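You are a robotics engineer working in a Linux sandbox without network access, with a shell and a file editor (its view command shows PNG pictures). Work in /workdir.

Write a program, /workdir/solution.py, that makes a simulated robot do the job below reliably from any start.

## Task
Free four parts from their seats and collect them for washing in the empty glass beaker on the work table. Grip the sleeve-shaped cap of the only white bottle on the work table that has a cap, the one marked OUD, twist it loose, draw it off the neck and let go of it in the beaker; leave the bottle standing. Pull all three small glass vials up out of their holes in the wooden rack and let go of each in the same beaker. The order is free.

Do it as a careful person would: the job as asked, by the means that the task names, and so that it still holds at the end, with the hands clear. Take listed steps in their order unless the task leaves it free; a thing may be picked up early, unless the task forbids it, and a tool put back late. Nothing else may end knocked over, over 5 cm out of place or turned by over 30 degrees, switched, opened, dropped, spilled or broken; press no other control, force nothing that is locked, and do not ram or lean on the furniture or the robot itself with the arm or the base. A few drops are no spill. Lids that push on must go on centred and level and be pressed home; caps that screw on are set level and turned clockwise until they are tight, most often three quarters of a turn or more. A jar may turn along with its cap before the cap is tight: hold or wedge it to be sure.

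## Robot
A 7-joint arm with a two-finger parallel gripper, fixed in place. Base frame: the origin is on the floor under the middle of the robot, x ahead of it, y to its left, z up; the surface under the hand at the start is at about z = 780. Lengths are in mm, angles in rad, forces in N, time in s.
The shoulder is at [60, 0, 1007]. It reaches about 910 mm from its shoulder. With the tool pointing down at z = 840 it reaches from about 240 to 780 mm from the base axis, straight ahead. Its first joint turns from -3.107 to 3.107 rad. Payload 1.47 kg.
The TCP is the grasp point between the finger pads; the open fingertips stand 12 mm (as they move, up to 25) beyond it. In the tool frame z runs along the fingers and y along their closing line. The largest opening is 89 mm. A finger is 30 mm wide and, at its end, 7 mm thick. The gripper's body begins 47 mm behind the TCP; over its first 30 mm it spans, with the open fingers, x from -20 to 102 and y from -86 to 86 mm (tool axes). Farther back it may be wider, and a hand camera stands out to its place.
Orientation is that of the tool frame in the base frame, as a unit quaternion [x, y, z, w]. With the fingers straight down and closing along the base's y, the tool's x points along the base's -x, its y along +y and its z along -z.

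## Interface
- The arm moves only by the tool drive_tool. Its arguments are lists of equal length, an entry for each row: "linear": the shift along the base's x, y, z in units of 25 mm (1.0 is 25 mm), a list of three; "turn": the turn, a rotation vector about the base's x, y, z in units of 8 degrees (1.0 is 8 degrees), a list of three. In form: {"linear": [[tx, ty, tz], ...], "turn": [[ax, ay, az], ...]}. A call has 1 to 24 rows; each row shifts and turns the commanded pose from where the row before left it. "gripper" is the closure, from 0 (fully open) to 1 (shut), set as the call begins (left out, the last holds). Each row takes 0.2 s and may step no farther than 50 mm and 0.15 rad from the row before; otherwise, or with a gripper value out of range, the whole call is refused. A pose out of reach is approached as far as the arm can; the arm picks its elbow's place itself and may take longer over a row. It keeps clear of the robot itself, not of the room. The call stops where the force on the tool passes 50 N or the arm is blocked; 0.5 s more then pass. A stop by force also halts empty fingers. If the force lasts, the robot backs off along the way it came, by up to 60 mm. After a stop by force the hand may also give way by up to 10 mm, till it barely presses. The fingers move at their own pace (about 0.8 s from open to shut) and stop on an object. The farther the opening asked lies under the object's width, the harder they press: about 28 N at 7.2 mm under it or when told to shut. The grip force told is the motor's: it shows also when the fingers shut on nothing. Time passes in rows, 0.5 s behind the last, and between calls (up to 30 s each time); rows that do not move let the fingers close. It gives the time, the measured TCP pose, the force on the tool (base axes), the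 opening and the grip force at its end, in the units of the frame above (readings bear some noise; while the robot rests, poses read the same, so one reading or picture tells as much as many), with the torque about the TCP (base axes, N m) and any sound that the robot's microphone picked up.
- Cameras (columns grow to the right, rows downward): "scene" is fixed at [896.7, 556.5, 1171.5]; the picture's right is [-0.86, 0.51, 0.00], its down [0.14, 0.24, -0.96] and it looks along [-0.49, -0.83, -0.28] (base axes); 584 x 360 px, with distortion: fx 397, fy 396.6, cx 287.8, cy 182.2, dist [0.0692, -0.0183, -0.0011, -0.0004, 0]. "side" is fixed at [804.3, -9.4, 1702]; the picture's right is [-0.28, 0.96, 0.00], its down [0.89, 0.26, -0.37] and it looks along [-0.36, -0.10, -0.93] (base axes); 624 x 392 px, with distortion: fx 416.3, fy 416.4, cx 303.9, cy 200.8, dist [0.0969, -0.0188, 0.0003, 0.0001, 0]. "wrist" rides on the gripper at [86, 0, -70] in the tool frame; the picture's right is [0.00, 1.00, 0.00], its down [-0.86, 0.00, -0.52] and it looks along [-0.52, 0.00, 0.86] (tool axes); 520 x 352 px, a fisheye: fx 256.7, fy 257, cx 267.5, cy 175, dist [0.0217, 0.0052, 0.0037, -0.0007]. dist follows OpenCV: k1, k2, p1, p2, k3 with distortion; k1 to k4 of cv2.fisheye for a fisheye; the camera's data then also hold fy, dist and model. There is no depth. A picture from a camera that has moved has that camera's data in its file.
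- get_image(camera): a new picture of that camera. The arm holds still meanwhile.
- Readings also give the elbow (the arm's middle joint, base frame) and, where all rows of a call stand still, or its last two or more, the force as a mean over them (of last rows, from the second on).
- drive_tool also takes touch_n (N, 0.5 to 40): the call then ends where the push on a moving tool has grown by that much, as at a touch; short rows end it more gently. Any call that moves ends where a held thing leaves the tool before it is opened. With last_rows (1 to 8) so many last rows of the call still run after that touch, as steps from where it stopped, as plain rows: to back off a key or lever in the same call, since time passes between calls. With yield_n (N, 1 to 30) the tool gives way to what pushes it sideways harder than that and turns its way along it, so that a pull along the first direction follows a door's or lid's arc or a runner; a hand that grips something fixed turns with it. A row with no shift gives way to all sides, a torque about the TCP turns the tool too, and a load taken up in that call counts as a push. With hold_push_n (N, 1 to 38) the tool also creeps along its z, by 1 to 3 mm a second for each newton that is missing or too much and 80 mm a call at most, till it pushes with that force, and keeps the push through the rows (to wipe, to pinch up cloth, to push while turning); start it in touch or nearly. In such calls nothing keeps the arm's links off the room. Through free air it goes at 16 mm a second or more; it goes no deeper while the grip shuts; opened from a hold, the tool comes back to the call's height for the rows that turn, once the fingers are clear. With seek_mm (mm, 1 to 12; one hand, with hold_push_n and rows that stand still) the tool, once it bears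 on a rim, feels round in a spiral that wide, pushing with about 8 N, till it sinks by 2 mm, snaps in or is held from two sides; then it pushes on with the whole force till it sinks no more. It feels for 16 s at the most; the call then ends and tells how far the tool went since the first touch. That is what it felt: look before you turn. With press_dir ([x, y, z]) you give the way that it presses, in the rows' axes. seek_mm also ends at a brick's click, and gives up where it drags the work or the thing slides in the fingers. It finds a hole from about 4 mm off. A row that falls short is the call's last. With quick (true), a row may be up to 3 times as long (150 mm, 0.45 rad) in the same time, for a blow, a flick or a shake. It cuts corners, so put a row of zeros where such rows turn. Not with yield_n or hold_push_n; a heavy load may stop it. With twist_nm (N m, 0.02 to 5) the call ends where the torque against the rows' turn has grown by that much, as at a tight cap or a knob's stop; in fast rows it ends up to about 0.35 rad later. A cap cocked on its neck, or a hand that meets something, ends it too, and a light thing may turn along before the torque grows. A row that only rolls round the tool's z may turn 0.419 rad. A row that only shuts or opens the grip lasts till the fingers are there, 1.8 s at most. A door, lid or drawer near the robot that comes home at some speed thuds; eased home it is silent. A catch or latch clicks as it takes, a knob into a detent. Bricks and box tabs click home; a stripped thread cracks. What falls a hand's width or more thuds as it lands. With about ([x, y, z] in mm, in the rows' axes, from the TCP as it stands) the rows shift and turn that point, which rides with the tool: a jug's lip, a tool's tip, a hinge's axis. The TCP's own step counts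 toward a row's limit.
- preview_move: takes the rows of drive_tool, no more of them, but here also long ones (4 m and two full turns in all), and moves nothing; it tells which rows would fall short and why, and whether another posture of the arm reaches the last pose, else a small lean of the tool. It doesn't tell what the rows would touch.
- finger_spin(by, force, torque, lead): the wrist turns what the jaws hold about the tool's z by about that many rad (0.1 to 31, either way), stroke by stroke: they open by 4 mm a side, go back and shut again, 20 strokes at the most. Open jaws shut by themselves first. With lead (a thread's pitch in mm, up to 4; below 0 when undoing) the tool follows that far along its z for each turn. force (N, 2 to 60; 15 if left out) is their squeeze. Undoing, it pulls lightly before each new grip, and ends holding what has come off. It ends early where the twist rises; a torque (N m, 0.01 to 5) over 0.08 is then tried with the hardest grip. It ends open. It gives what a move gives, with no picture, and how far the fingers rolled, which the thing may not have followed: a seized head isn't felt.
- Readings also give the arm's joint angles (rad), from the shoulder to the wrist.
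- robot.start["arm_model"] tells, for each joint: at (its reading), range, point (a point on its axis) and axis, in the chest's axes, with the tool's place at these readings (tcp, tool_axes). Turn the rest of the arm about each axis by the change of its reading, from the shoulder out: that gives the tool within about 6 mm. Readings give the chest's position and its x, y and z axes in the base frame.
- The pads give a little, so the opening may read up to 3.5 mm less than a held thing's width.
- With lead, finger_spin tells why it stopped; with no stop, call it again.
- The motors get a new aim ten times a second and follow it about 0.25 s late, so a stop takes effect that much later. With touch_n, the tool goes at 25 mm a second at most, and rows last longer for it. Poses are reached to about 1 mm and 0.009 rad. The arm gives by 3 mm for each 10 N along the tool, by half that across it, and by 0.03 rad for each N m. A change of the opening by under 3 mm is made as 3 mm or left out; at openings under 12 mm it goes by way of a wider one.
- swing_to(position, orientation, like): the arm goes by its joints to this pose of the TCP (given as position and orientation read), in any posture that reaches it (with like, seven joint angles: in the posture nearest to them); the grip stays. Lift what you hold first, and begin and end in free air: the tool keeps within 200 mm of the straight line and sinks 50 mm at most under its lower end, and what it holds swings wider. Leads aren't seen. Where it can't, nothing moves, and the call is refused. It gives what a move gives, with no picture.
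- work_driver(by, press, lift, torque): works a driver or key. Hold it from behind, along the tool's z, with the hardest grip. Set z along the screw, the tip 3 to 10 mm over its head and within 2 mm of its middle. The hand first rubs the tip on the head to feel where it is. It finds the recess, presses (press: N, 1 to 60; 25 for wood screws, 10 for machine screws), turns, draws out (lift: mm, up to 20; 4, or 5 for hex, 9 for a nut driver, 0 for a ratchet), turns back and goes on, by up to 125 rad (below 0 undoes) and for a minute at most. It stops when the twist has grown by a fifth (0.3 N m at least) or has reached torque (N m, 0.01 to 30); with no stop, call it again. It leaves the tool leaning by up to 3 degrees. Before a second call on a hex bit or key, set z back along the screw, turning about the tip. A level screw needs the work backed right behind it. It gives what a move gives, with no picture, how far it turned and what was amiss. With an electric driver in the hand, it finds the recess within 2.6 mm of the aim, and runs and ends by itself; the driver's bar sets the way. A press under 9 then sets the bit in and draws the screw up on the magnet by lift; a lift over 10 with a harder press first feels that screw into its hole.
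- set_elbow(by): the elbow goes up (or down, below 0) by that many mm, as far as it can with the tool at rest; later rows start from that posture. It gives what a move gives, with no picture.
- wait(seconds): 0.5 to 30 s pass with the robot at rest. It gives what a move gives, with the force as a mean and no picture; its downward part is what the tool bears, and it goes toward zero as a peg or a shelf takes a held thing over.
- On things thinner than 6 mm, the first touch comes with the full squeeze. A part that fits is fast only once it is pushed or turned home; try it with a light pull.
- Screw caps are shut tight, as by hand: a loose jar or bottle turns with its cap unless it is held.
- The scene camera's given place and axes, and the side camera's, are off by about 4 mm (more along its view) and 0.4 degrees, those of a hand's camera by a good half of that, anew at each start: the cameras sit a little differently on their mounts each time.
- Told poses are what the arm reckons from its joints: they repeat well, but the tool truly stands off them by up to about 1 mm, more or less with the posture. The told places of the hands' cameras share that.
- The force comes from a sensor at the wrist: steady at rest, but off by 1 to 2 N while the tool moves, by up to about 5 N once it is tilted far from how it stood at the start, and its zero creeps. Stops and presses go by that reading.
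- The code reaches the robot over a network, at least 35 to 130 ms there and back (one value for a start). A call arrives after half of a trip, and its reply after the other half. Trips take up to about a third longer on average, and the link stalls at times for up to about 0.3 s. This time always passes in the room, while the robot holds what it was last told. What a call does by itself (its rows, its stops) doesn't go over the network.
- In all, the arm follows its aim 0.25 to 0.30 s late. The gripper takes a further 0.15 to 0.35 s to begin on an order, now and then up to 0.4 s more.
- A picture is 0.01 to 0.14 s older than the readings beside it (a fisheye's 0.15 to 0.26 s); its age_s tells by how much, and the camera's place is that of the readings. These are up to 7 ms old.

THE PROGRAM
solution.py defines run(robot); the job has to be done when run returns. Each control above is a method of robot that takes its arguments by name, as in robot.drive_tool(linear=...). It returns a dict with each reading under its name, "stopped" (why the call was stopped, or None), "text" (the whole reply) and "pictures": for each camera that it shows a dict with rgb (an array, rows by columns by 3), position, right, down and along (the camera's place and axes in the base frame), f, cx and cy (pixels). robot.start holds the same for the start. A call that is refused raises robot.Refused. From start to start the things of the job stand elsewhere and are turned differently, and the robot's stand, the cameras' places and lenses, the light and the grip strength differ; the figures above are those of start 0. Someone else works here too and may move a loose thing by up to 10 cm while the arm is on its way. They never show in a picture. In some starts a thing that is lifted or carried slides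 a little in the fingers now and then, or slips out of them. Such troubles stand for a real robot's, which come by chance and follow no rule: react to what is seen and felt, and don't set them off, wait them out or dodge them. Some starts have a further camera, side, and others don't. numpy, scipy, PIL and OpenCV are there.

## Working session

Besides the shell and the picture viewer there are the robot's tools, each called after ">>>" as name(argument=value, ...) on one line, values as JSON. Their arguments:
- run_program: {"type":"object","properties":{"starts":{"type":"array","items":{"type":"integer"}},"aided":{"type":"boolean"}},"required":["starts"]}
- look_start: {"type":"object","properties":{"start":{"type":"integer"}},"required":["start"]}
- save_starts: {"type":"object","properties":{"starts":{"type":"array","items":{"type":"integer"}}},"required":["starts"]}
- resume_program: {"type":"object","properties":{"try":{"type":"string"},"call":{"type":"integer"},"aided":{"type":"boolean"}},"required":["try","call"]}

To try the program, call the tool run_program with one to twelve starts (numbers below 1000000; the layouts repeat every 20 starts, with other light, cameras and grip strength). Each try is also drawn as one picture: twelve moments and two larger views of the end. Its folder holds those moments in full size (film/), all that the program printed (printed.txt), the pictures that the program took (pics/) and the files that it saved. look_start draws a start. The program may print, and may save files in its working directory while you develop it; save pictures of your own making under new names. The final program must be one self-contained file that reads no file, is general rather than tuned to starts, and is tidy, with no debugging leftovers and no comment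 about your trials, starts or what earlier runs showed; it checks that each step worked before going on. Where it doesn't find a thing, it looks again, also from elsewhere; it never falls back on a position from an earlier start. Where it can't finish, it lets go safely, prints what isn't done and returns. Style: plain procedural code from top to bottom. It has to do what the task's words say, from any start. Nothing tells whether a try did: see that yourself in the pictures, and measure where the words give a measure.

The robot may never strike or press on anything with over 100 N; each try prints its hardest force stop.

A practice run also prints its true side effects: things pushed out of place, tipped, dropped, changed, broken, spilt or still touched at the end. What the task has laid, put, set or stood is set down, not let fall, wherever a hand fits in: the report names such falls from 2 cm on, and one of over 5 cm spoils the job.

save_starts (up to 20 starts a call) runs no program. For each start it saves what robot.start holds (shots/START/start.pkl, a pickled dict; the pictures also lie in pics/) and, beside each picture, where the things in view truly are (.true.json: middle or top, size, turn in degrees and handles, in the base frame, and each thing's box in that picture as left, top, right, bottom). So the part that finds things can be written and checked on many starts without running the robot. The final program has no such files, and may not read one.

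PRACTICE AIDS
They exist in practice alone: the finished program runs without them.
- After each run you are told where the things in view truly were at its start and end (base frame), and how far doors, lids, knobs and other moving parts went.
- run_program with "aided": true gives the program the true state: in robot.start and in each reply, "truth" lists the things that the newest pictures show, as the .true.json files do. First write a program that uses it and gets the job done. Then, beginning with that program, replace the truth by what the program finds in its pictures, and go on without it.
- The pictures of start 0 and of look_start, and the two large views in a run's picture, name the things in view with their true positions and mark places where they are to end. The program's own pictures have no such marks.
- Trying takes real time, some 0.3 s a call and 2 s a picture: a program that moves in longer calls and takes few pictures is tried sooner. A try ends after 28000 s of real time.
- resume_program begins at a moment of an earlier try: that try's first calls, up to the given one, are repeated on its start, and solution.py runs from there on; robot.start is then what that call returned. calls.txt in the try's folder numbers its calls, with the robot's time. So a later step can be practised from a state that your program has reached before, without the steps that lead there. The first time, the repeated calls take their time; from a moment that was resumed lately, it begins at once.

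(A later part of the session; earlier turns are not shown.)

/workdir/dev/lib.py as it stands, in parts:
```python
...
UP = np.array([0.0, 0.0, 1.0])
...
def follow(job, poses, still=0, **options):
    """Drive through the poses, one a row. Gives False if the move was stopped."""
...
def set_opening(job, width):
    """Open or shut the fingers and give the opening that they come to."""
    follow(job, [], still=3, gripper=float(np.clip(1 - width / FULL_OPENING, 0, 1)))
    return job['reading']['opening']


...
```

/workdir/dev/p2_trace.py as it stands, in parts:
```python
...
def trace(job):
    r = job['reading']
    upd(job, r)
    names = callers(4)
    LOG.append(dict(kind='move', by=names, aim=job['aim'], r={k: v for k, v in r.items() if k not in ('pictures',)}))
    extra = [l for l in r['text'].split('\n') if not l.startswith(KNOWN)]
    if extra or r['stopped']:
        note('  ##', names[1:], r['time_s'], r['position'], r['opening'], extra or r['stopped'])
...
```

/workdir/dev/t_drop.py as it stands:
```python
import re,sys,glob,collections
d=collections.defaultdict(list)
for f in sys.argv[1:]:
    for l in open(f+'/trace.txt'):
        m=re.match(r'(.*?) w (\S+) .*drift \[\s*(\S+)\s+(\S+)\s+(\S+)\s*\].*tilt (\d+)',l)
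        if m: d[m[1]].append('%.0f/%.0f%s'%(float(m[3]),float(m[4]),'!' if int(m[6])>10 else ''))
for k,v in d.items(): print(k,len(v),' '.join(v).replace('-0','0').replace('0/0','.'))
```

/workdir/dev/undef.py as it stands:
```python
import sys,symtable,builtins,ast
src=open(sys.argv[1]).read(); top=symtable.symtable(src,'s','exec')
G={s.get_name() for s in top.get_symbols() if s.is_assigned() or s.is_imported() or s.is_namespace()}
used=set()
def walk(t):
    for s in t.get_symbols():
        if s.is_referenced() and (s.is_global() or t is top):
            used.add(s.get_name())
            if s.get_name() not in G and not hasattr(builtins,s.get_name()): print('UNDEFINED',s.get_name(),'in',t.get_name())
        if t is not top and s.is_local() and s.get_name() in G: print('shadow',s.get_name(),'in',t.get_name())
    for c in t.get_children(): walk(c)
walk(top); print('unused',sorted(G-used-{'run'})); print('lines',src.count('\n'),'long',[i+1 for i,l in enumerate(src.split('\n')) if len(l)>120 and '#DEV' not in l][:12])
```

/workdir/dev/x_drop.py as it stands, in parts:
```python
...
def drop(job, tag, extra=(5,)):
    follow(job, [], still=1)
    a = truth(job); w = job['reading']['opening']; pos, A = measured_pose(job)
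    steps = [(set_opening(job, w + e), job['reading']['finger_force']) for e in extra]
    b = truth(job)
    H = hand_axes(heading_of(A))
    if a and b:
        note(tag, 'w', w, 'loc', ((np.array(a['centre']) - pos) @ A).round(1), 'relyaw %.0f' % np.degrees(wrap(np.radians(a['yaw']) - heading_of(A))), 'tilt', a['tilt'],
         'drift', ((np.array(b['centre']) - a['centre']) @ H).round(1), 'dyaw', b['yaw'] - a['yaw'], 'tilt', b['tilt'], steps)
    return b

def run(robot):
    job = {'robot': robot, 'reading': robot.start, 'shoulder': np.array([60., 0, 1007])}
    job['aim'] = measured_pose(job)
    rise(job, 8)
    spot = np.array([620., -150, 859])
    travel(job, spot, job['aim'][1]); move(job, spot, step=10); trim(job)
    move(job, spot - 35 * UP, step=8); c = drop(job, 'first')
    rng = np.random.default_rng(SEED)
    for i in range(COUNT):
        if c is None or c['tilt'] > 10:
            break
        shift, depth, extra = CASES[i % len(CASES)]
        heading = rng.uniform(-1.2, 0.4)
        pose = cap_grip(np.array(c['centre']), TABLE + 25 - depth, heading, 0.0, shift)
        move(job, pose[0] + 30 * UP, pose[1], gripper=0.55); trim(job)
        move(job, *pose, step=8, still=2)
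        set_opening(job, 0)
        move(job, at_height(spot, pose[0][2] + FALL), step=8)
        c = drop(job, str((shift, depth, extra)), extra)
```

>>> run_program(starts=[300,301,302,303,304,305,306,307,308,309])

```text
start 300: the program ran to its end; ended at 319 s after 180 calls; force stops 0; side effects: bottle oud/cap tipped; picture: runs/041_start300/film.png
truly, at the start (base frame, mm): perfume stock bottle middle [578.0, -232.0, 853.0], turned -93.0 degrees; beaker top [632.0, -55.0, 784.0], turned -150.0 degrees; glass vial middle [675.0, 50.0, 804.0], turned 90.0 degrees; glass vial middle [753.0, 50.0, 804.0], turned 90.0 degrees; glass vial middle [727.0, 50.0, 804.0], turned 90.0 degrees; lab beaker middle [634.0, -54.0, 827.0], turned -150.0 degrees; bottle cap middle [578.0, -232.0, 922.0], turned -93.0 degrees; vial rack middle [740.0, 50.0, 790.0], turned 0.0 degrees
truly, at the end (base frame, mm): perfume stock bottle middle [579.0, -234.0, 853.0], turned -92.0 degrees; beaker top [632.0, -55.0, 784.0], turned -150.0 degrees; glass vial middle [614.0, -62.0, 823.0], turned 63.0 degrees; glass vial middle [621.0, -69.0, 802.0], turned 146.0 degrees; glass vial middle [639.0, -70.0, 802.0], turned -143.0 degrees; lab beaker middle [634.0, -54.0, 827.0], turned -150.0 degrees; vial rack middle [740.0, 50.0, 790.0], turned 0.0 degrees; bottle cap middle [623.0, -47.0, 797.0], turned -118.0 degrees; cleaning cloth middle [1004.0, 64.0, 784.0], its own corners [[951.0, 141.0, 785.0], [923.0, 24.0, 783.0], [1056.0, -10.0, 784.0], [1083.0, 104.0, 786.0]], 98% lying open; vial stopper middle [995.0, -164.0, 785.0], turned -127.0 degrees; vial stopper middle [994.0, -171.0, 794.0], turned -130.0 degrees; vial stopper middle [1000.0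, -162.0, 788.0], turned -173.0 degrees; vial stopper middle [1013.0, -162.0, 788.0], turned -118.0 degrees; vial stopper middle [994.0, -166.0, 789.0], turned -145.0 degrees; vial stopper middle [1028.0, -139.0, 785.0], turned -65.0 degrees; vial stopper middle [1005.0, -154.0, 794.0], turned -103.0 degrees
The cap and the vials are in the beaker.

start 301: the program ran to its end; ended at 310 s after 180 calls; force stops 0; side effects: none; picture: runs/041_start301/film.png
truly, at the start (base frame, mm): perfume stock bottle middle [533.0, -269.0, 853.0], turned -89.0 degrees; beaker top [654.0, -33.0, 784.0], turned -90.0 degrees; glass vial middle [575.0, 100.0, 804.0], turned 90.0 degrees; glass vial middle [653.0, 100.0, 804.0], turned 90.0 degrees; glass vial middle [627.0, 100.0, 804.0], turned 90.0 degrees; bottle cap middle [533.0, -269.0, 922.0], turned -89.0 degrees; lab beaker middle [654.0, -31.0, 827.0], turned -90.0 degrees
truly, at the end (base frame, mm): perfume stock bottle middle [534.0, -270.0, 853.0], turned -88.0 degrees; beaker top [654.0, -34.0, 784.0], turned -89.0 degrees; glass vial middle [662.0, -49.0, 802.0], turned -154.0 degrees; glass vial middle [639.0, -32.0, 790.0], turned -159.0 degrees; glass vial middle [633.0, -35.0, 813.0], turned 70.0 degrees; vial rack middle [640.0, 100.0, 790.0], turned 0.0 degrees; lab beaker middle [654.0, -32.0, 827.0], turned -89.0 degrees; bottle cap middle [659.0, -28.0, 797.0], turned -138.0 degrees; cleaning cloth middle [904.0, 115.0, 784.0], its own corners [[851.0, 191.0, 785.0], [823.0, 74.0, 783.0], [956.0, 40.0, 784.0], [983.0, 154.0, 786.0]], 98% lying open; vial stopper middle [895.0, -114.0, 785.0], turned -127.0 degrees; vial stopper middle [894.0, -121.0, 794.0], turned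 -130.0 degrees; vial stopper middle [900.0, -112.0, 788.0], turned -173.0 degrees; vial stopper middle [913.0, -112.0, 788.0], turned -118.0 degrees; vial stopper middle [894.0, -116.0, 789.0], turned -145.0 degrees; vial stopper middle [905.0, -104.0, 794.0], turned -103.0 degrees; vial stopper middle [928.0, -89.0, 785.0], turned -65.0 degrees
The cap and the vials are in the beaker.

start 302: the program ran to its end; ended at 384 s after 233 calls; force stops 0; side effects: none; picture: runs/041_start302/film.png
truly, at the start (base frame, mm): perfume stock bottle middle [856.0, -49.0, 853.0], turned 179.0 degrees; beaker top [532.0, -112.0, 784.0], turned 138.0 degrees; glass vial middle [625.0, 150.0, 804.0], turned 90.0 degrees; glass vial middle [703.0, 150.0, 804.0], turned 90.0 degrees; glass vial middle [677.0, 150.0, 804.0], turned 90.0 degrees; lab beaker middle [533.0, -113.0, 827.0], turned 138.0 degrees
truly, at the end (base frame, mm): perfume stock bottle middle [856.0, -50.0, 853.0], turned -179.0 degrees; beaker top [532.0, -112.0, 784.0], turned 138.0 degrees; glass vial middle [522.0, -123.0, 802.0], turned 134.0 degrees; glass vial middle [537.0, -131.0, 802.0], turned -164.0 degrees; vial rack middle [690.0, 150.0, 790.0], turned 0.0 degrees; lab beaker middle [533.0, -113.0, 827.0], turned 138.0 degrees; bottle cap middle [535.0, -109.0, 797.0], turned 83.0 degrees; cleaning cloth middle [954.0, 165.0, 784.0], its own corners [[901.0, 241.0, 785.0], [873.0, 124.0, 783.0], [1006.0, 90.0, 784.0], [1033.0, 204.0, 786.0]], 98% lying open; vial stopper middle [945.0, -64.0, 785.0], turned -127.0 degrees; vial stopper middle [944.0, -70.0, 794.0], turned -130.0 degrees; vial stopper middle [950.0, -62.0, 788.0], turned -173.0 degrees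; vial stopper middle [963.0, -62.0, 788.0], turned -118.0 degrees; vial stopper middle [944.0, -66.0, 789.0], turned -145.0 degrees; vial stopper middle [955.0, -54.0, 794.0], turned -103.0 degrees; vial stopper middle [978.0, -38.0, 785.0], turned -65.0 degrees; vial stopper middle [975.0, -52.0, 797.0], turned 11.0 degrees
The cap and the vials are in the beaker.

start 303: the program ran to its end; ended at 388 s after 207 calls; force stops 0; side effects: none; picture: runs/041_start303/film.png
truly, at the start (base frame, mm): perfume stock bottle middle [471.0, 83.0, 853.0], turned 120.0 degrees; beaker top [615.0, -275.0, 784.0], turned 15.0 degrees; glass vial middle [525.0, 250.0, 804.0], turned 90.0 degrees; glass vial middle [603.0, 250.0, 804.0], turned 90.0 degrees; glass vial middle [577.0, 250.0, 804.0], turned 90.0 degrees; bottle cap middle [471.0, 83.0, 922.0], turned 120.0 degrees; lab beaker middle [613.0, -275.0, 827.0], turned 15.0 degrees
truly, at the end (base frame, mm): perfume stock bottle middle [473.0, 84.0, 853.0], turned 121.0 degrees; beaker top [613.0, -278.0, 784.0], turned 15.0 degrees; vial rack middle [590.0, 250.0, 790.0], turned 0.0 degrees; cleaning cloth middle [854.0, 265.0, 784.0], its own corners [[801.0, 341.0, 785.0], [773.0, 224.0, 783.0], [906.0, 190.0, 784.0], [933.0, 304.0, 786.0]], 98% lying open; vial stopper middle [845.0, 36.0, 785.0], turned -127.0 degrees; vial stopper middle [844.0, 30.0, 794.0], turned -130.0 degrees; vial stopper middle [850.0, 38.0, 788.0], turned -173.0 degrees; vial stopper middle [863.0, 38.0, 788.0], turned -118.0 degrees; vial stopper middle [844.0, 34.0, 789.0], turned -145.0 degrees; vial stopper middle [855.0, 46.0, 794.0], turned -103.0 degrees; vial stopper middle [878.0,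 62.0, 785.0], turned -65.0 degrees; vial stopper middle [875.0, 48.0, 797.0], turned 11.0 degrees; vial stopper middle [845.0, 25.0, 788.0], turned -4.0 degrees; vial stopper middle [852.0, 30.0, 791.0], turned -58.0 degrees; vial stopper middle [865.0, 11.0, 798.0], turned -152.0 degrees; vial stopper middle [854.0, 14.0, 792.0], turned 125.0 degrees
The cap and the vials are in the beaker.

start 304: the program ran to its end; ended at 330 s after 184 calls; force stops 0; side effects: none; picture: runs/041_start304/film.png
truly, at the start (base frame, mm): perfume stock bottle middle [623.0, -4.0, 853.0], turned 20.0 degrees; beaker top [460.0, -147.0, 784.0], turned 23.0 degrees; glass vial middle [625.0, 100.0, 804.0], turned 90.0 degrees; glass vial middle [703.0, 100.0, 804.0], turned 90.0 degrees; glass vial middle [677.0, 100.0, 804.0], turned 90.0 degrees; lab beaker middle [458.0, -148.0, 827.0], turned 23.0 degrees; bottle cap middle [623.0, -4.0, 922.0], turned 20.0 degrees
truly, at the end (base frame, mm): perfume stock bottle middle [624.0, -3.0, 853.0], turned 22.0 degrees; beaker top [460.0, -147.0, 784.0], turned 23.0 degrees; glass vial middle [444.0, -141.0, 802.0], turned 11.0 degrees; glass vial middle [447.0, -158.0, 802.0], turned 128.0 degrees; glass vial middle [463.0, -164.0, 802.0], turned -172.0 degrees; vial rack middle [690.0, 100.0, 790.0], turned 0.0 degrees; lab beaker middle [458.0, -148.0, 827.0], turned 23.0 degrees; bottle cap middle [466.0, -142.0, 797.0], turned -74.0 degrees; cleaning cloth middle [954.0, 115.0, 784.0], its own corners [[901.0, 191.0, 785.0], [873.0, 74.0, 783.0], [1006.0, 40.0, 784.0], [1033.0, 154.0, 786.0]], 98% lying open; vial stopper middle [945.0, -114.0, 785.0], turned -127.0 degrees; vial stopper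 middle [944.0, -121.0, 794.0], turned -130.0 degrees; vial stopper middle [950.0, -112.0, 788.0], turned -173.0 degrees; vial stopper middle [963.0, -112.0, 788.0], turned -118.0 degrees; vial stopper middle [944.0, -116.0, 789.0], turned -145.0 degrees; vial stopper middle [955.0, -104.0, 794.0], turned -103.0 degrees; vial stopper middle [978.0, -89.0, 785.0], turned -65.0 degrees
The cap and the vials are in the beaker.

start 305: the program ran to its end; ended at 334 s after 197 calls; force stops 0; side effects: none; picture: runs/041_start305/film.png
truly, at the start (base frame, mm): perfume stock bottle middle [716.0, 281.0, 853.0], turned 72.0 degrees; beaker top [514.0, -123.0, 784.0], turned 84.0 degrees; glass vial middle [625.0, 200.0, 804.0], turned 90.0 degrees; glass vial middle [677.0, 200.0, 804.0], turned 90.0 degrees; lab beaker middle [514.0, -125.0, 827.0], turned 84.0 degrees
truly, at the end (base frame, mm): perfume stock bottle middle [719.0, 284.0, 853.0], turned 74.0 degrees; beaker top [514.0, -123.0, 784.0], turned 84.0 degrees; vial rack middle [690.0, 200.0, 790.0], turned 0.0 degrees; lab beaker middle [514.0, -125.0, 827.0], turned 84.0 degrees; bottle cap middle [530.0, -122.0, 797.0], turned -51.0 degrees; cleaning cloth middle [954.0, 215.0, 784.0], its own corners [[901.0, 291.0, 785.0], [873.0, 174.0, 783.0], [1006.0, 140.0, 784.0], [1033.0, 254.0, 786.0]], 98% lying open; vial stopper middle [945.0, -14.0, 785.0], turned -127.0 degrees; vial stopper middle [944.0, -21.0, 794.0], turned -130.0 degrees; vial stopper middle [950.0, -12.0, 788.0], turned -173.0 degrees; vial stopper middle [963.0, -12.0, 788.0], turned -118.0 degrees; vial stopper middle [944.0, -16.0, 789.0], turned -145.0 degrees; vial stopper middle [955.0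, -4.0, 794.0], turned -103.0 degrees; vial stopper middle [978.0, 11.0, 785.0], turned -65.0 degrees; vial stopper middle [975.0, -2.0, 797.0], turned 11.0 degrees; vial stopper middle [945.0, -25.0, 788.0], turned -4.0 degrees; vial stopper middle [952.0, -20.0, 791.0], turned -58.0 degrees
The cap and the vials are in the beaker.

start 306: the program ran to its end; ended at 356 s after 212 calls; force stops 0; side effects: none; picture: runs/041_start306/film.png
truly, at the start (base frame, mm): perfume stock bottle middle [787.0, -136.0, 853.0], turned -89.0 degrees; beaker top [500.0, -183.0, 784.0], turned -117.0 degrees; glass vial middle [625.0, 50.0, 804.0], turned 90.0 degrees; glass vial middle [703.0, 50.0, 804.0], turned 90.0 degrees; glass vial middle [677.0, 50.0, 804.0], turned 90.0 degrees
truly, at the end (base frame, mm): perfume stock bottle middle [787.0, -137.0, 853.0], turned -88.0 degrees; beaker top [500.0, -183.0, 784.0], turned -117.0 degrees; vial rack middle [690.0, 50.0, 790.0], turned 0.0 degrees; lab beaker middle [501.0, -182.0, 827.0], turned -117.0 degrees; bottle cap middle [513.0, -177.0, 797.0], turned 174.0 degrees; cleaning cloth middle [954.0, 65.0, 784.0], its own corners [[901.0, 141.0, 785.0], [873.0, 24.0, 783.0], [1006.0, -10.0, 784.0], [1033.0, 104.0, 786.0]], 98% lying open; vial stopper middle [945.0, -164.0, 785.0], turned -127.0 degrees; vial stopper middle [944.0, -171.0, 794.0], turned -130.0 degrees; vial stopper middle [950.0, -162.0, 788.0], turned -173.0 degrees; vial stopper middle [963.0, -162.0, 788.0], turned -118.0 degrees; vial stopper middle [944.0, -166.0, 789.0], turned -145.0 degrees; vial stopper middle [978.0, -139.0, 785.0], turned -65.0 degrees; vial stopper middle [955.0, -154.0, 794.0],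 turned -103.0 degrees; vial stopper middle [974.0, -152.0, 797.0], turned 11.0 degrees; vial stopper middle [945.0, -175.0, 788.0], turned -4.0 degrees
The cap and the vials are in the beaker.

start 307: the program ran to its end; ended at 328 s after 183 calls; force stops 0; side effects: none; picture: runs/041_start307/film.png
truly, at the start (base frame, mm): perfume stock bottle middle [446.0, -71.0, 853.0], turned -13.0 degrees; beaker top [443.0, -332.0, 784.0], turned -153.0 degrees; glass vial middle [525.0, 100.0, 804.0], turned 90.0 degrees; glass vial middle [603.0, 100.0, 804.0], turned 90.0 degrees; glass vial middle [577.0, 100.0, 804.0], turned 90.0 degrees; bottle cap middle [446.0, -71.0, 922.0], turned -13.0 degrees; vial rack middle [590.0, 100.0, 790.0], turned 0.0 degrees
truly, at the end (base frame, mm): perfume stock bottle middle [446.0, -70.0, 853.0], turned -12.0 degrees; beaker top [443.0, -332.0, 784.0], turned -153.0 degrees; glass vial middle [430.0, -321.0, 802.0], turned 42.0 degrees; glass vial middle [428.0, -337.0, 802.0], turned 92.0 degrees; glass vial middle [440.0, -348.0, 802.0], turned 159.0 degrees; vial rack middle [590.0, 100.0, 790.0], turned 0.0 degrees; cleaning cloth middle [854.0, 115.0, 784.0], its own corners [[801.0, 191.0, 785.0], [773.0, 74.0, 783.0], [906.0, 40.0, 784.0], [933.0, 154.0, 786.0]], 98% lying open; vial stopper middle [845.0, -114.0, 785.0], turned -127.0 degrees; vial stopper middle [844.0, -121.0, 794.0], turned -130.0 degrees; vial stopper middle [850.0, -112.0, 788.0], turned -173.0 degrees; vial stopper middle [863.0, -112.0, 788.0], turned -118.0 degrees; vial stopper middle [844.0, -116.0, 789.0], turned -145.0 degrees; vial stopper middle [855.0, -104.0, 794.0], turned -103.0 degrees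; vial stopper middle [878.0, -89.0, 785.0], turned -65.0 degrees; vial stopper middle [874.0, -102.0, 797.0], turned 11.0 degrees; vial stopper middle [845.0, -125.0, 788.0], turned -4.0 degrees
The cap and the vials are in the beaker.

start 308: the program ran to its end; ended at 319 s after 179 calls; force stops 0; side effects: none; picture: runs/041_start308/film.png
truly, at the start (base frame, mm): perfume stock bottle middle [477.0, -330.0, 853.0], turned 18.0 degrees; beaker top [370.0, -310.0, 784.0], turned 118.0 degrees; glass vial middle [475.0, 50.0, 804.0], turned 90.0 degrees; glass vial middle [553.0, 50.0, 804.0], turned 90.0 degrees; glass vial middle [527.0, 50.0, 804.0], turned 90.0 degrees; bottle cap middle [477.0, -330.0, 922.0], turned 18.0 degrees; lab beaker middle [371.0, -312.0, 827.0], turned 118.0 degrees
truly, at the end (base frame, mm): perfume stock bottle middle [476.0, -331.0, 853.0], turned 20.0 degrees; beaker top [370.0, -310.0, 784.0], turned 118.0 degrees; glass vial middle [381.0, -326.0, 801.0], turned 107.0 degrees; glass vial middle [356.0, -318.0, 802.0], turned 106.0 degrees; glass vial middle [360.0, -299.0, 802.0], turned 45.0 degrees; vial rack middle [540.0, 50.0, 790.0], turned 0.0 degrees; cleaning cloth middle [804.0, 65.0, 784.0], its own corners [[751.0, 141.0, 785.0], [723.0, 24.0, 783.0], [856.0, -10.0, 784.0], [883.0, 104.0, 786.0]], 98% lying open; lab beaker middle [371.0, -312.0, 827.0], turned 118.0 degrees; bottle cap middle [379.0, -308.0, 797.0], turned -63.0 degrees; vial stopper middle [795.0, -164.0, 785.0], turned -127.0 degrees; vial stopper middle [794.0, -171.0, 794.0], turned -130.0 degrees; vial stopper middle [800.0, -162.0, 788.0], turned -173.0 degrees; vial stopper middle [813.0, -162.0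, 788.0], turned -118.0 degrees; vial stopper middle [794.0, -166.0, 789.0], turned -145.0 degrees; vial stopper middle [828.0, -139.0, 785.0], turned -65.0 degrees; vial stopper middle [805.0, -154.0, 794.0], turned -103.0 degrees
The cap and the vials are in the beaker.

start 309: the program ran to its end; ended at 316 s after 180 calls; force stops 0; side effects: none; picture: runs/041_start309/film.png
truly, at the start (base frame, mm): perfume stock bottle middle [535.0, -185.0, 853.0], turned 157.0 degrees; beaker top [691.0, -241.0, 784.0], turned -119.0 degrees; glass vial middle [675.0, 50.0, 804.0], turned 90.0 degrees; glass vial middle [753.0, 50.0, 804.0], turned 90.0 degrees; glass vial middle [727.0, 50.0, 804.0], turned 90.0 degrees; bottle cap middle [535.0, -185.0, 922.0], turned 157.0 degrees
truly, at the end (base frame, mm): perfume stock bottle middle [536.0, -186.0, 853.0], turned 158.0 degrees; beaker top [691.0, -241.0, 784.0], turned -119.0 degrees; glass vial middle [675.0, -235.0, 802.0], turned 69.0 degrees; glass vial middle [674.0, -256.0, 802.0], turned 126.0 degrees; glass vial middle [693.0, -256.0, 802.0], turned -172.0 degrees; vial rack middle [740.0, 50.0, 790.0], turned 0.0 degrees; lab beaker middle [692.0, -240.0, 827.0], turned -119.0 degrees; bottle cap middle [697.0, -236.0, 797.0], turned 78.0 degrees; cleaning cloth middle [1004.0, 64.0, 784.0], its own corners [[951.0, 141.0, 785.0], [923.0, 24.0, 783.0], [1056.0, -10.0, 784.0], [1083.0, 104.0, 786.0]], 98% lying open; vial stopper middle [995.0, -164.0, 785.0], turned -127.0 degrees; vial stopper middle [994.0, -171.0, 794.0], turned -130.0 degrees; vial stopper middle [1000.0, -162.0, 788.0], turned -173.0 degrees; vial stopper middle [1013.0, -162.0, 788.0], turned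 -118.0 degrees; vial stopper middle [994.0, -166.0, 789.0], turned -145.0 degrees; vial stopper middle [1028.0, -139.0, 785.0], turned -65.0 degrees; vial stopper middle [1005.0, -154.0, 794.0], turned -103.0 degrees
The cap and the vials are in the beaker.
```

```bash
cd /workdir && cat > dev/t_pics.py <<'E'
import sys,glob,cv2,numpy as np,os
fs=sorted(glob.glob(sys.argv[1]+'/pics/*_wrist.png'))
a,b=(int(x) for x in sys.argv[2].split(':')); cols=int(sys.argv[3])
ims=[]
for f in fs[a:b]:
    im=cv2.imread(f)[20:280,130:400].copy(); cv2.putText(im,os.path.basename(f)[:3],(5,20),0,0.6,(0,0,255),2); ims.append(im)
while len(ims)%cols: ims.append(ims[0]*0)
cv2.imwrite('/workdir/dev/v.png',np.vstack([np.hstack(ims[i:i+cols]) for i in range(0,len(ims),cols)])); print(len(fs))
E
python3 dev/t_pics.py runs/041_start303 8:44 6; awk '{printf "%s:%s%s ", $1,$2,($4=="get_image"?"I":"")}' runs/041_start303/calls.txt
```

```text
36
1:2.2 2:4.7 3:5.5 4:5.5I 5:7.4 6:8.2 7:8.3I 8:12.1 9:13.7 10:13.8I 11:22.7 12:26.9 13:27.7 14:27.8I 15:29.9 16:30.7 17:31.6 18:31.6I 19:32.5 20:34.4 21:35.8 22:37.8 23:39.8 24:41.4 25:46.3 26:49.1 27:51.9 28:54.7 29:57.5 30:59.6 31:61.6 32:62.8 33:64.0 34:69.5 35:70.5 36:71.3 37:71.4I 38:73.5 39:74.3 40:74.3I 41:75.2 42:77.0 43:78.5 44:80.5 45:82.5 46:84.1 47:87.0 48:89.8 49:92.6 50:95.5 51:98.3 52:100.3 53:102.1 54:103.3 55:104.5 56:107.6 57:108.4 58:108.5I 59:110.5 60:111.3 61:111.4I 62:112.3 63:114.1 64:115.5 65:117.5 66:119.5 67:122.4 68:123.4 69:126.3 70:127.9 71:130.3 72:134.1 73:135.0 74:135.0I 75:137.5 76:138.3 77:139.1 78:139.2I 79:143.5 80:144.3 81:145.1 82:145.2I 83:166.9 84:167.7 85:167.8I 86:169.8 87:172.8 88:178.2 89:183.7 90:184.7 91:186.5 92:188.5 93:191.0 94:195.0 95:195.8 96:195.9I 97:198.5 98:199.3 99:200.1 100:200.2I 101:201.0 102:205.6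 103:207.3 104:209.1 105:210.7 106:214.5 107:215.3 108:216.2 109:216.2I 110:221.9 111:222.7 112:223.5 113:223.6I 114:226.7 115:228.8 116:229.6 117:229.6I 118:236.0 119:236.8 120:237.7 121:237.8I 122:238.6 123:241.1 124:242.7 125:244.7 126:246.9 127:251.2 128:252.0 129:252.1I 130:255.5 131:256.3 132:256.4I 133:257.3 134:261.9 135:263.5 136:265.1 137:266.8 138:271.2 139:272.0 140:272.8 141:272.9I 142:277.2 143:278.1 144:278.1I 145:281.3 146:283.3 147:284.1 148:284.2I 149:290.5 150:291.4 151:292.2 152:292.2I 153:293.1 154:295.5 155:297.1 156:299.2 157:301.4 158:305.6 159:306.4 160:306.5I 161:310.0 162:310.8 163:310.9I 164:311.7 165:316.3 166:317.9 167:319.6 168:321.2 169:325.6 170:326.4 171:327.3 172:327.4I 173:331.6 174:332.4 175:332.4I 176:335.2 177:337.2 178:338.1 179:338.1I 180:344.5 181:345.3 182:346.1 183:346.2I 184:347.2 185:349.6 186:351.4 187:353.5 188:355.7 189:360.1 190:360.9 191:361.0I 192:364.4 193:365.2 194:366.1 195:366.1I 196:367.0 197:371.6 198:373.2 199:374.9 200:376.3 201:380.7 202:381.5 203:382.3 204:382.4I 205:386.8 206:387.6 207:387.7I 
```

View /workdir/dev/v.png

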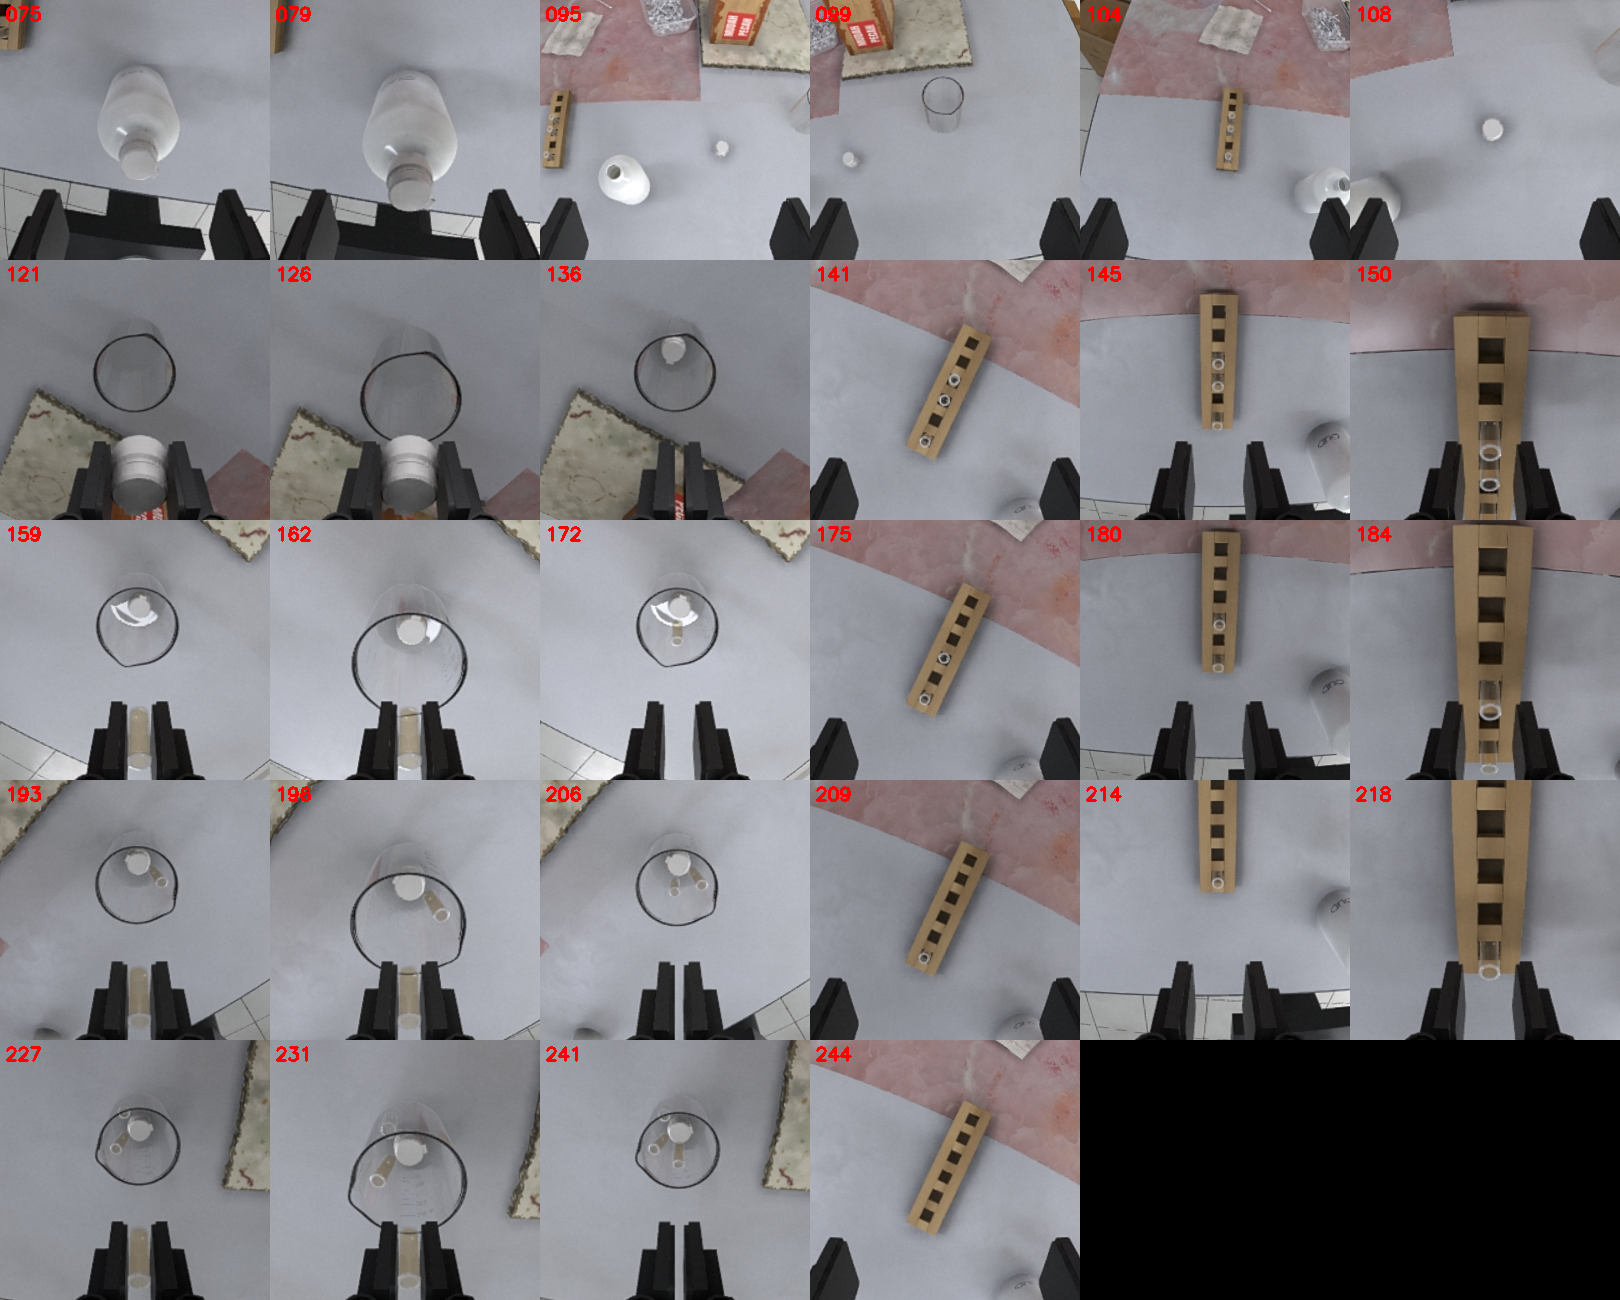

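```bash
cd /workdir && cp solution.py dev/final_v1.py && cat > solution.py <<'E'
import numpy as np
def run(robot):
    w = robot.start['opening']
    r = robot.drive_tool(linear=[[0, 0, 0.02]], turn=[[0, 0, 0]], gripper=1 - (w + 5) / 89)
    print(robot.start['time_s'], r['time_s'], r['opening'])
    for i in range(12):
        r = robot.get_image(camera='wrist')
        print(r.get('time_s'), r.get('opening'), r['pictures']['wrist'].get('age_s'), [(t['centre'], t['tilt'], t['yaw']) for t in r.get('truth', []) if t['name'] == 'bottle cap'])
E
python3 -c "import solution"; grep -n "CAP_LEDGE + 4\|CAP_LEDGE + 3" runs/02[0-3]*/solution.py | awk -F: '{print substr($1,6,3), $3}' | uniq
```

```text
020                  if in_reach(job, *cap_grip(job['bottle'], CAP_LEDGE + 30, heading, lean))), 1.3)
020     tare = grip_cap(job, CAP_LEDGE + 4, heading, lean)
020                  if in_reach(job, *cap_grip(job['bottle'], CAP_LEDGE + 30, heading, lean))), 1.3)
020     tare = grip_cap(job, CAP_LEDGE + 4, heading, lean)
020                  if in_reach(job, *cap_grip(job['bottle'], CAP_LEDGE + 30, heading, lean))), 1.3)
020     tare = grip_cap(job, CAP_LEDGE + 4, heading, lean)
020                  if in_reach(job, *cap_grip(job['bottle'], CAP_LEDGE + 30, heading, lean))), 1.3)
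020     tare = grip_cap(job, CAP_LEDGE + 4, heading, lean)
021                  if in_reach(job, *cap_grip(job['bottle'], CAP_LEDGE + 30, heading, lean))), 1.3)
021     tare = grip_cap(job, cap_grip(job['bottle'], CAP_LEDGE + 4, heading, lean, 9.0))
021                  if in_reach(job, *cap_grip(job['bottle'], CAP_LEDGE + 30, heading, lean))), 1.3)
021     tare = grip_cap(job, cap_grip(job['bottle'], CAP_LEDGE + 4, heading, lean, 9.0))
021                  if in_reach(job, *cap_grip(job['bottle'], CAP_LEDGE + 30, heading, lean))), 1.3)
021     tare = grip_cap(job, cap_grip(job['bottle'], CAP_LEDGE + 4, heading, lean, 9.0))
021                  if in_reach(job, *cap_grip(job['bottle'], CAP_LEDGE + 30, heading, lean))), 1.3)
021     tare = grip_cap(job, cap_grip(job['bottle'], CAP_LEDGE + 4, heading, lean, 9.0))
021                  if in_reach(job, *cap_grip(job['bottle'], CAP_LEDGE + 30, heading, lean))), 1.3)
021     tare = grip_cap(job, cap_grip(job['bottle'], CAP_LEDGE + 4, heading, lean, 9.0))
021                  if in_reach(job, *cap_grip(job['bottle'], CAP_LEDGE + 30, heading, lean))), 1.3)
021     tare = grip_cap(job, cap_grip(job['bottle'], CAP_LEDGE + 4, heading, lean, 9.0))
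021                  if in_reach(job, *cap_grip(job['bottle'], CAP_LEDGE + 30, heading, lean))), 1.3)
021     tare = grip_cap(job, cap_grip(job['bottle'], CAP_LEDGE + 4, heading, lean, 9.0))
021                  if in_reach(job, *cap_grip(job['bottle'], CAP_LEDGE + 30, heading, lean))), 1.3)
021     tare = grip_cap(job, cap_grip(job['bottle'], CAP_LEDGE + 4, heading, lean, 9.0))
021                  if in_reach(job, *cap_grip(job['bottle'], CAP_LEDGE + 30, heading, lean))), 1.3)
021     tare = grip_cap(job, cap_grip(job['bottle'], CAP_LEDGE + 4, heading, lean, 9.0))
021                  if in_reach(job, *cap_grip(job['bottle'], CAP_LEDGE + 30, heading, lean))), 1.3)
021     tare = grip_cap(job, cap_grip(job['bottle'], CAP_LEDGE + 4, heading, lean, 9.0))
021                  if in_reach(job, *cap_grip(job['bottle'], CAP_LEDGE + 30, heading, lean))), 1.3)
021     tare = grip_cap(job, cap_grip(job['bottle'], CAP_LEDGE + 4, heading, lean, 9.0))
021                  if in_reach(job, *cap_grip(job['bottle'], CAP_LEDGE + 30, heading, lean))), 1.3)
021     tare = grip_cap(job, cap_grip(job['bottle'], CAP_LEDGE + 4, heading, lean, 9.0))
022                  if in_reach(job, *cap_grip(job['bottle'], CAP_LEDGE + 30, heading, lean))), 1.3)
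022     tare = grip_cap(job, cap_grip(job['bottle'], CAP_LEDGE + 4, heading, lean, 9.0))
022                  if in_reach(job, *cap_grip(job['bottle'], CAP_LEDGE + 30, heading, lean))), 1.3)
022     tare = grip_cap(job, cap_grip(job['bottle'], CAP_LEDGE + 4, heading, lean, 9.0))
022                  if in_reach(job, *cap_grip(job['bottle'], CAP_LEDGE + 30, heading, lean))), 1.3)
022     tare = grip_cap(job, cap_grip(job['bottle'], CAP_LEDGE + 4, heading, lean, 9.0))
022                  if in_reach(job, *cap_grip(job['bottle'], CAP_LEDGE + 30, heading, lean))), 1.3)
022     tare = grip_cap(job, cap_grip(job['bottle'], CAP_LEDGE + 4, heading, lean, 9.0))
022                  if in_reach(job, *cap_grip(job['bottle'], CAP_LEDGE + 30, heading, lean))), 1.3)
022     tare = grip_cap(job, cap_grip(job['bottle'], CAP_LEDGE + 4, heading, lean, 9.0))
022                  if in_reach(job, *cap_grip(job['bottle'], CAP_LEDGE + 30, heading, lean))), 1.3)
022     tare = grip_cap(job, cap_grip(job['bottle'], CAP_LEDGE + 4, heading, lean, 9.0))
023                  if in_reach(job, *cap_grip(job['bottle'], CAP_LEDGE + 30, heading, lean))), 1.3)
023     tare = grip_cap(job, cap_grip(job['bottle'], CAP_LEDGE + 4, heading, lean, 9.0))
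023                  if in_reach(job, *cap_grip(job['bottle'], CAP_LEDGE + 30, heading, lean))), 1.3)
023     tare = grip_cap(job, cap_grip(job['bottle'], CAP_LEDGE + 4, heading, lean, 9.0))
023                  if in_reach(job, *cap_grip(job['bottle'], CAP_LEDGE + 30, heading, lean))), 1.3)
023     tare = grip_cap(job, cap_grip(job['bottle'], CAP_LEDGE + 4, heading, lean, 9.0))
023                  if in_reach(job, *cap_grip(job['bottle'], CAP_LEDGE + 30, heading, lean))), 1.3)
023     tare = grip_cap(job, cap_grip(job['bottle'], CAP_LEDGE + 4, heading, lean, 9.0))
023                  if in_reach(job, *cap_grip(job['bottle'], CAP_LEDGE + 30, heading, lean))), 1.3)
023     tare = grip_cap(job, cap_grip(job['bottle'], CAP_LEDGE + 4, heading, lean, 9.0))
023                  if in_reach(job, *cap_grip(job['bottle'], CAP_LEDGE + 30, heading, lean))), 1.3)
023     tare = grip_cap(job, cap_grip(job['bottle'], CAP_LEDGE + 4, heading, lean, 9.0))
```

>>> resume_program(try="027_start227", call=77, aided=true)

```text
start 227: the program ran to its end; ended at 138 s after 13 calls; force stops 0; side effects: bottle oud/cap tipped; picture: runs/042_start227/film.png
truly, at the start (base frame, mm): perfume stock bottle middle [446.0, -71.0, 853.0], turned -13.0 degrees; beaker top [443.0, -332.0, 784.0], turned -153.0 degrees; glass vial middle [525.0, 100.0, 804.0], turned 90.0 degrees; glass vial middle [603.0, 100.0, 804.0], turned 90.0 degrees; glass vial middle [577.0, 100.0, 804.0], turned 90.0 degrees; lab beaker middle [445.0, -331.0, 827.0], turned -153.0 degrees; bottle cap middle [446.0, -71.0, 922.0], turned -13.0 degrees
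truly, at the end (base frame, mm): perfume stock bottle middle [446.0, -71.0, 853.0], turned -12.0 degrees; beaker top [443.0, -332.0, 784.0], turned -152.0 degrees; glass vial middle [525.0, 100.0, 804.0], turned 90.0 degrees; glass vial middle [603.0, 100.0, 804.0], turned 90.0 degrees; glass vial middle [577.0, 100.0, 804.0], turned 90.0 degrees; lab beaker middle [444.0, -331.0, 827.0], turned -152.0 degrees; bottle cap middle [437.0, -319.0, 797.0], turned -155.0 degrees; taped carton middle [861.0, -280.0, 894.0], turned -90.0 degrees; chipped board middle [883.0, -354.0, 786.0], turned -90.0 degrees
136.3 137.4 30.0
None None 0.224 [([437.0, -319.0, 797.0], 93, -155.0)]
None None 0.218 [([437.0, -319.0, 797.0], 93, -155.0)]
None None 0.201 [([437.0, -319.0, 797.0], 93, -155.0)]
None None 0.208 [([437.0, -319.0, 797.0], 93, -155.0)]
None None 0.225 [([437.0, -319.0, 797.0], 93, -155.0)]
None None 0.218 [([437.0, -319.0, 797.0], 93, -155.0)]
None None 0.212 [([437.0, -319.0, 797.0], 93, -155.0)]
None None 0.195 [([437.0, -319.0, 797.0], 93, -155.0)]
None None 0.222 [([437.0, -319.0, 797.0], 93, -155.0)]
None None 0.205 [([437.0, -319.0, 797.0], 93, -155.0)]
None None 0.222 [([437.0, -319.0, 797.0], 93, -155.0)]
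None None 0.215 [([437.0, -319.0, 797.0], 93, -155.0)]
```

```bash
cd /workdir && ls runs/042_start227/film runs/042_start227/pics | grep -v json | tr '\n' ' '; python3 dev/t_pics.py runs/042_start227 0:6 6
```

```text
runs/042_start227/film: 00_132s.png 01_132s.png 02_132s.png 03_132s.png 04_132s.png 05_132s.png 06_138s.png 07_138s.png 08_138s.png 09_138s.png 10_138s.png 11_138s.png  runs/042_start227/pics: 102_wrist.png 103_wrist.png 104_wrist.png 105_wrist.png 106_wrist.png 107_wrist.png 108_wrist.png 109_wrist.png 110_wrist.png 111_wrist.png 112_wrist.png 113_wrist.png 12
```

View /workdir/dev/v.png

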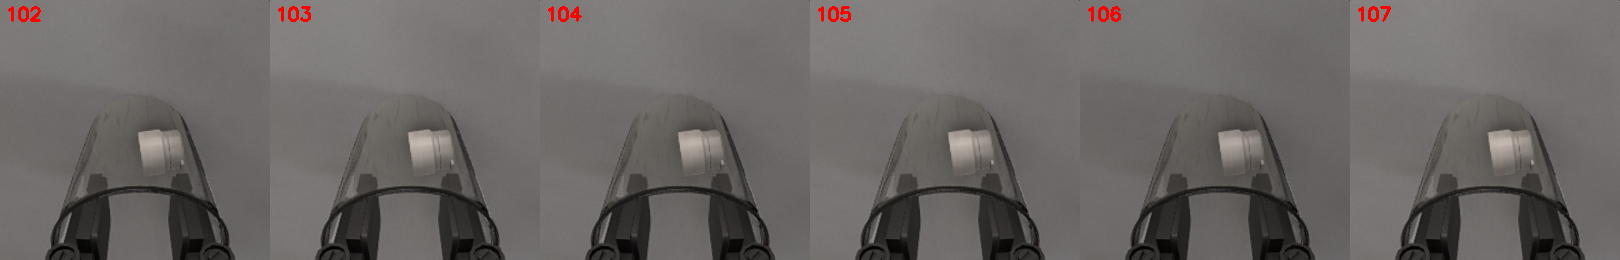

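```bash
cd /workdir && python3 - <<'E'
import re,numpy as np
out=[]
for f,seed in [('runs/038_start227',3),('runs/039_start227',4)]:
    rng=np.random.default_rng(seed)
    for l in open(f+'/trace.txt'):
        m=re.match(r'(\(.*?) w (\S+) loc \[\s*(\S+)\s+(\S+)\s+(\S+)\s*\] relyaw (\S+) tilt (\d+) drift \[\s*(\S+)\s+(\S+)\s+(\S+)\s*\] dyaw (\S+)',l)
        if m:
            h=rng.uniform(-1.2,0.4); dx,dy=float(m[8]),float(m[9])
            if np.hypot(dx,dy)>1.6:
                a=np.degrees(np.arctan2(dy,dx)); out.append((round(np.degrees(h)),round(np.hypot(dx,dy),1),round(a),round((np.degrees(h)-a+180)%360-180), m[11]))
for o in sorted(out): print('heading %d size %.1f tool-dir %d base-dir %d dyaw %s'%o)
E
python3 -c "import mujoco" 2>&1 | tail -1
```

```text
heading -61 size 2.0 tool-dir 120 base-dir 179 dyaw 2.0
heading -61 size 2.2 tool-dir 93 base-dir -154 dyaw 2.0
heading -48 size 3.6 tool-dir -104 base-dir 56 dyaw -1.0
heading -40 size 2.3 tool-dir -103 base-dir 63 dyaw 1.0
heading -37 size 4.5 tool-dir -100 base-dir 64 dyaw 1.0
heading -34 size 2.2 tool-dir 82 base-dir -117 dyaw 1.0
heading -29 size 3.0 tool-dir 60 base-dir -89 dyaw 2.0
heading -29 size 3.6 tool-dir -85 base-dir 56 dyaw 1.0
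heading -29 size 6.7 tool-dir 87 base-dir -116 dyaw 0.0
heading -25 size 2.0 tool-dir -114 base-dir 89 dyaw 0.0
heading -24 size 2.2 tool-dir 93 base-dir -116 dyaw 0.0
heading -20 size 2.0 tool-dir -110 base-dir 91 dyaw -1.0
heading -15 size 4.1 tool-dir -1 base-dir -14 dyaw 5.0
heading -9 size 2.2 tool-dir 108 base-dir -118 dyaw -2.0
heading 5 size 2.2 tool-dir -58 base-dir 62 dyaw 0.0
heading 5 size 5.4 tool-dir 74 base-dir -69 dyaw 0.0
heading 12 size 15.3 tool-dir 1 base-dir 12 dyaw -1.0
heading 18 size 4.1 tool-dir 94 base-dir -76 dyaw 2.0
heading 19 size 2.2 tool-dir -98 base-dir 117 dyaw 0.0
heading 20 size 2.0 tool-dir -70 base-dir 90 dyaw 2.0
heading 21 size 2.2 tool-dir -95 base-dir 116 dyaw 1.0
heading 21 size 3.2 tool-dir 94 base-dir -72 dyaw 0.0
```

```bash
cd /workdir && python3 - <<'E'
s=open('dev/x_drop.py').read()
s=s.replace("    steps = [(set_opening(job, w + e), job['reading']['finger_force']) for e in extra]\n","""    if extra[0] == 'up':
        p, ax = job['aim']
        follow(job, [(p + i * extra[1] * UP, ax) for i in range(1, 6)], gripper=1 - (w + 5) / 89)
        steps = []
    else:
        steps = [(set_opening(job, w + e), job['reading']['finger_force']) for e in extra]
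""")
s=s.replace("pose[0][2] + FALL)","pose[0][2] + FALL - (4 if extra[0] == 'up' else 0))")
open('dev/x_drop.py','w').write(s)
E
(cat dev/lib.py dev/x_drop.py; echo "SEED=5; FALL=6; COUNT=80; CASES=[(9,4.5,(30,)),(9,4.5,(9,)),(4,2.5,(5,)),(9,4.5,('up',2))]") > solution.py; python3 dev/undef.py solution.py
```

```text
unused []
lines 1173 long [1150, 1151]
```

>>> resume_program(try="027_start227", call=77, aided=true)

```text
start 227: the program ran to its end; ended at 864 s after 667 calls; force stops 0; side effects: none; picture: runs/043_start227/film.png
truly, at the start (base frame, mm): perfume stock bottle middle [446.0, -71.0, 853.0], turned -13.0 degrees; beaker top [443.0, -332.0, 784.0], turned -153.0 degrees; glass vial middle [525.0, 100.0, 804.0], turned 90.0 degrees; glass vial middle [603.0, 100.0, 804.0], turned 90.0 degrees; glass vial middle [577.0, 100.0, 804.0], turned 90.0 degrees; lab beaker middle [445.0, -331.0, 827.0], turned -153.0 degrees; bottle cap middle [446.0, -71.0, 922.0], turned -13.0 degrees
truly, at the end (base frame, mm): perfume stock bottle middle [446.0, -71.0, 853.0], turned -12.0 degrees; beaker top [443.0, -332.0, 784.0], turned -153.0 degrees; glass vial middle [525.0, 100.0, 804.0], turned 90.0 degrees; glass vial middle [603.0, 100.0, 804.0], turned 90.0 degrees; glass vial middle [577.0, 100.0, 804.0], turned 90.0 degrees; bottle cap middle [615.0, -143.0, 793.0], turned -143.0 degrees; vial stopper middle [844.0, -121.0, 794.0], turned -130.0 degrees; vial stopper middle [845.0, -114.0, 785.0], turned -127.0 degrees; vial stopper middle [845.0, -125.0, 788.0], turned -4.0 degrees; vial stopper middle [844.0, -116.0, 789.0], turned -145.0 degrees; vial stopper middle [856.0, -156.0, 788.0], turned -111.0 degrees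; vial stopper middle [850.0, -112.0, 788.0], turned -173.0 degrees; vial stopper middle [852.0, -120.0, 791.0], turned -58.0 degrees; lab beaker middle [445.0, -331.0, 827.0], turned -153.0 degrees; vial stopper middle [855.0, -104.0, 794.0], turned -103.0 degrees; vial rack middle [590.0, 100.0, 790.0], turned 0.0 degrees
```

```bash
cd /workdir && python3 dev/t_drop.py $(ls -d runs/0* | tail -1); tail -4 $(ls -d runs/0* | tail -1)/trace.txt
```

```text
first 1 .
(9, 4.5, (30,)) 20 1/-4 1/-2 0/-1 -2/0 1/-4 1/-1 0/1 . 0/1 . -1/-2 . 1/6 0/-1 0/-1 . 0/1 . 2/6 0/1
(9, 4.5, (9,)) 20 0/-1 . 0/-1 . 1/0 0/1 1/0 -1/-3 -1/0 0/-1 0/1 . -2/13 . 1/1 0/1 . . . 0/1
(4, 2.5, (5,)) 20 . . 0/-1 0/-1 0/6 . 0/-5 1/2 -4/0 0/-11 . 0/1 0/-1 . -1/-2 0/4 . 0/-1 -1/0 -1/-2
(9, 4.5, ('up', 2)) 20 -1/1 0/2 0/-1 0/2 . 1/3 . . -1/-1 . . -1/-1 . . 0/1 0/1 . -1/0 . 1/-1
(9, 4.5, (30,)) w 24.6 loc [-9.1 -0.4 32.9] relyaw -169 tilt 0 drift [-0.4  0.9  6. ] dyaw 2.0 tilt 0 [(53.8, 0.0)]
(9, 4.5, (9,)) w 24.6 loc [-8.9 -0.6 32.7] relyaw -142 tilt 0 drift [0. 1. 6.] dyaw 1.0 tilt 0 [(33.1, 0.2)]
(4, 2.5, (5,)) w 25.0 loc [-3.5  0.  34.5] relyaw -149 tilt 0 drift [-0.8 -2.1  6. ] dyaw 1.0 tilt 0 [(30.4, 0.0)]
(9, 4.5, ('up', 2)) w 25.0 loc [-9.1 -0.5 32.9] relyaw -88 tilt 0 drift [ 0.6 -0.8  2. ] dyaw 0.0 tilt 0 []
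```

```bash
cd /workdir && (cat dev/lib.py dev/x_drop.py; echo "SEED=6; FALL=41; COUNT=30; CASES=[(9,14,(3.5,))]") > solution.py; python3 dev/undef.py solution.py
```

```text
unused []
lines 1173 long [1150, 1151]
```

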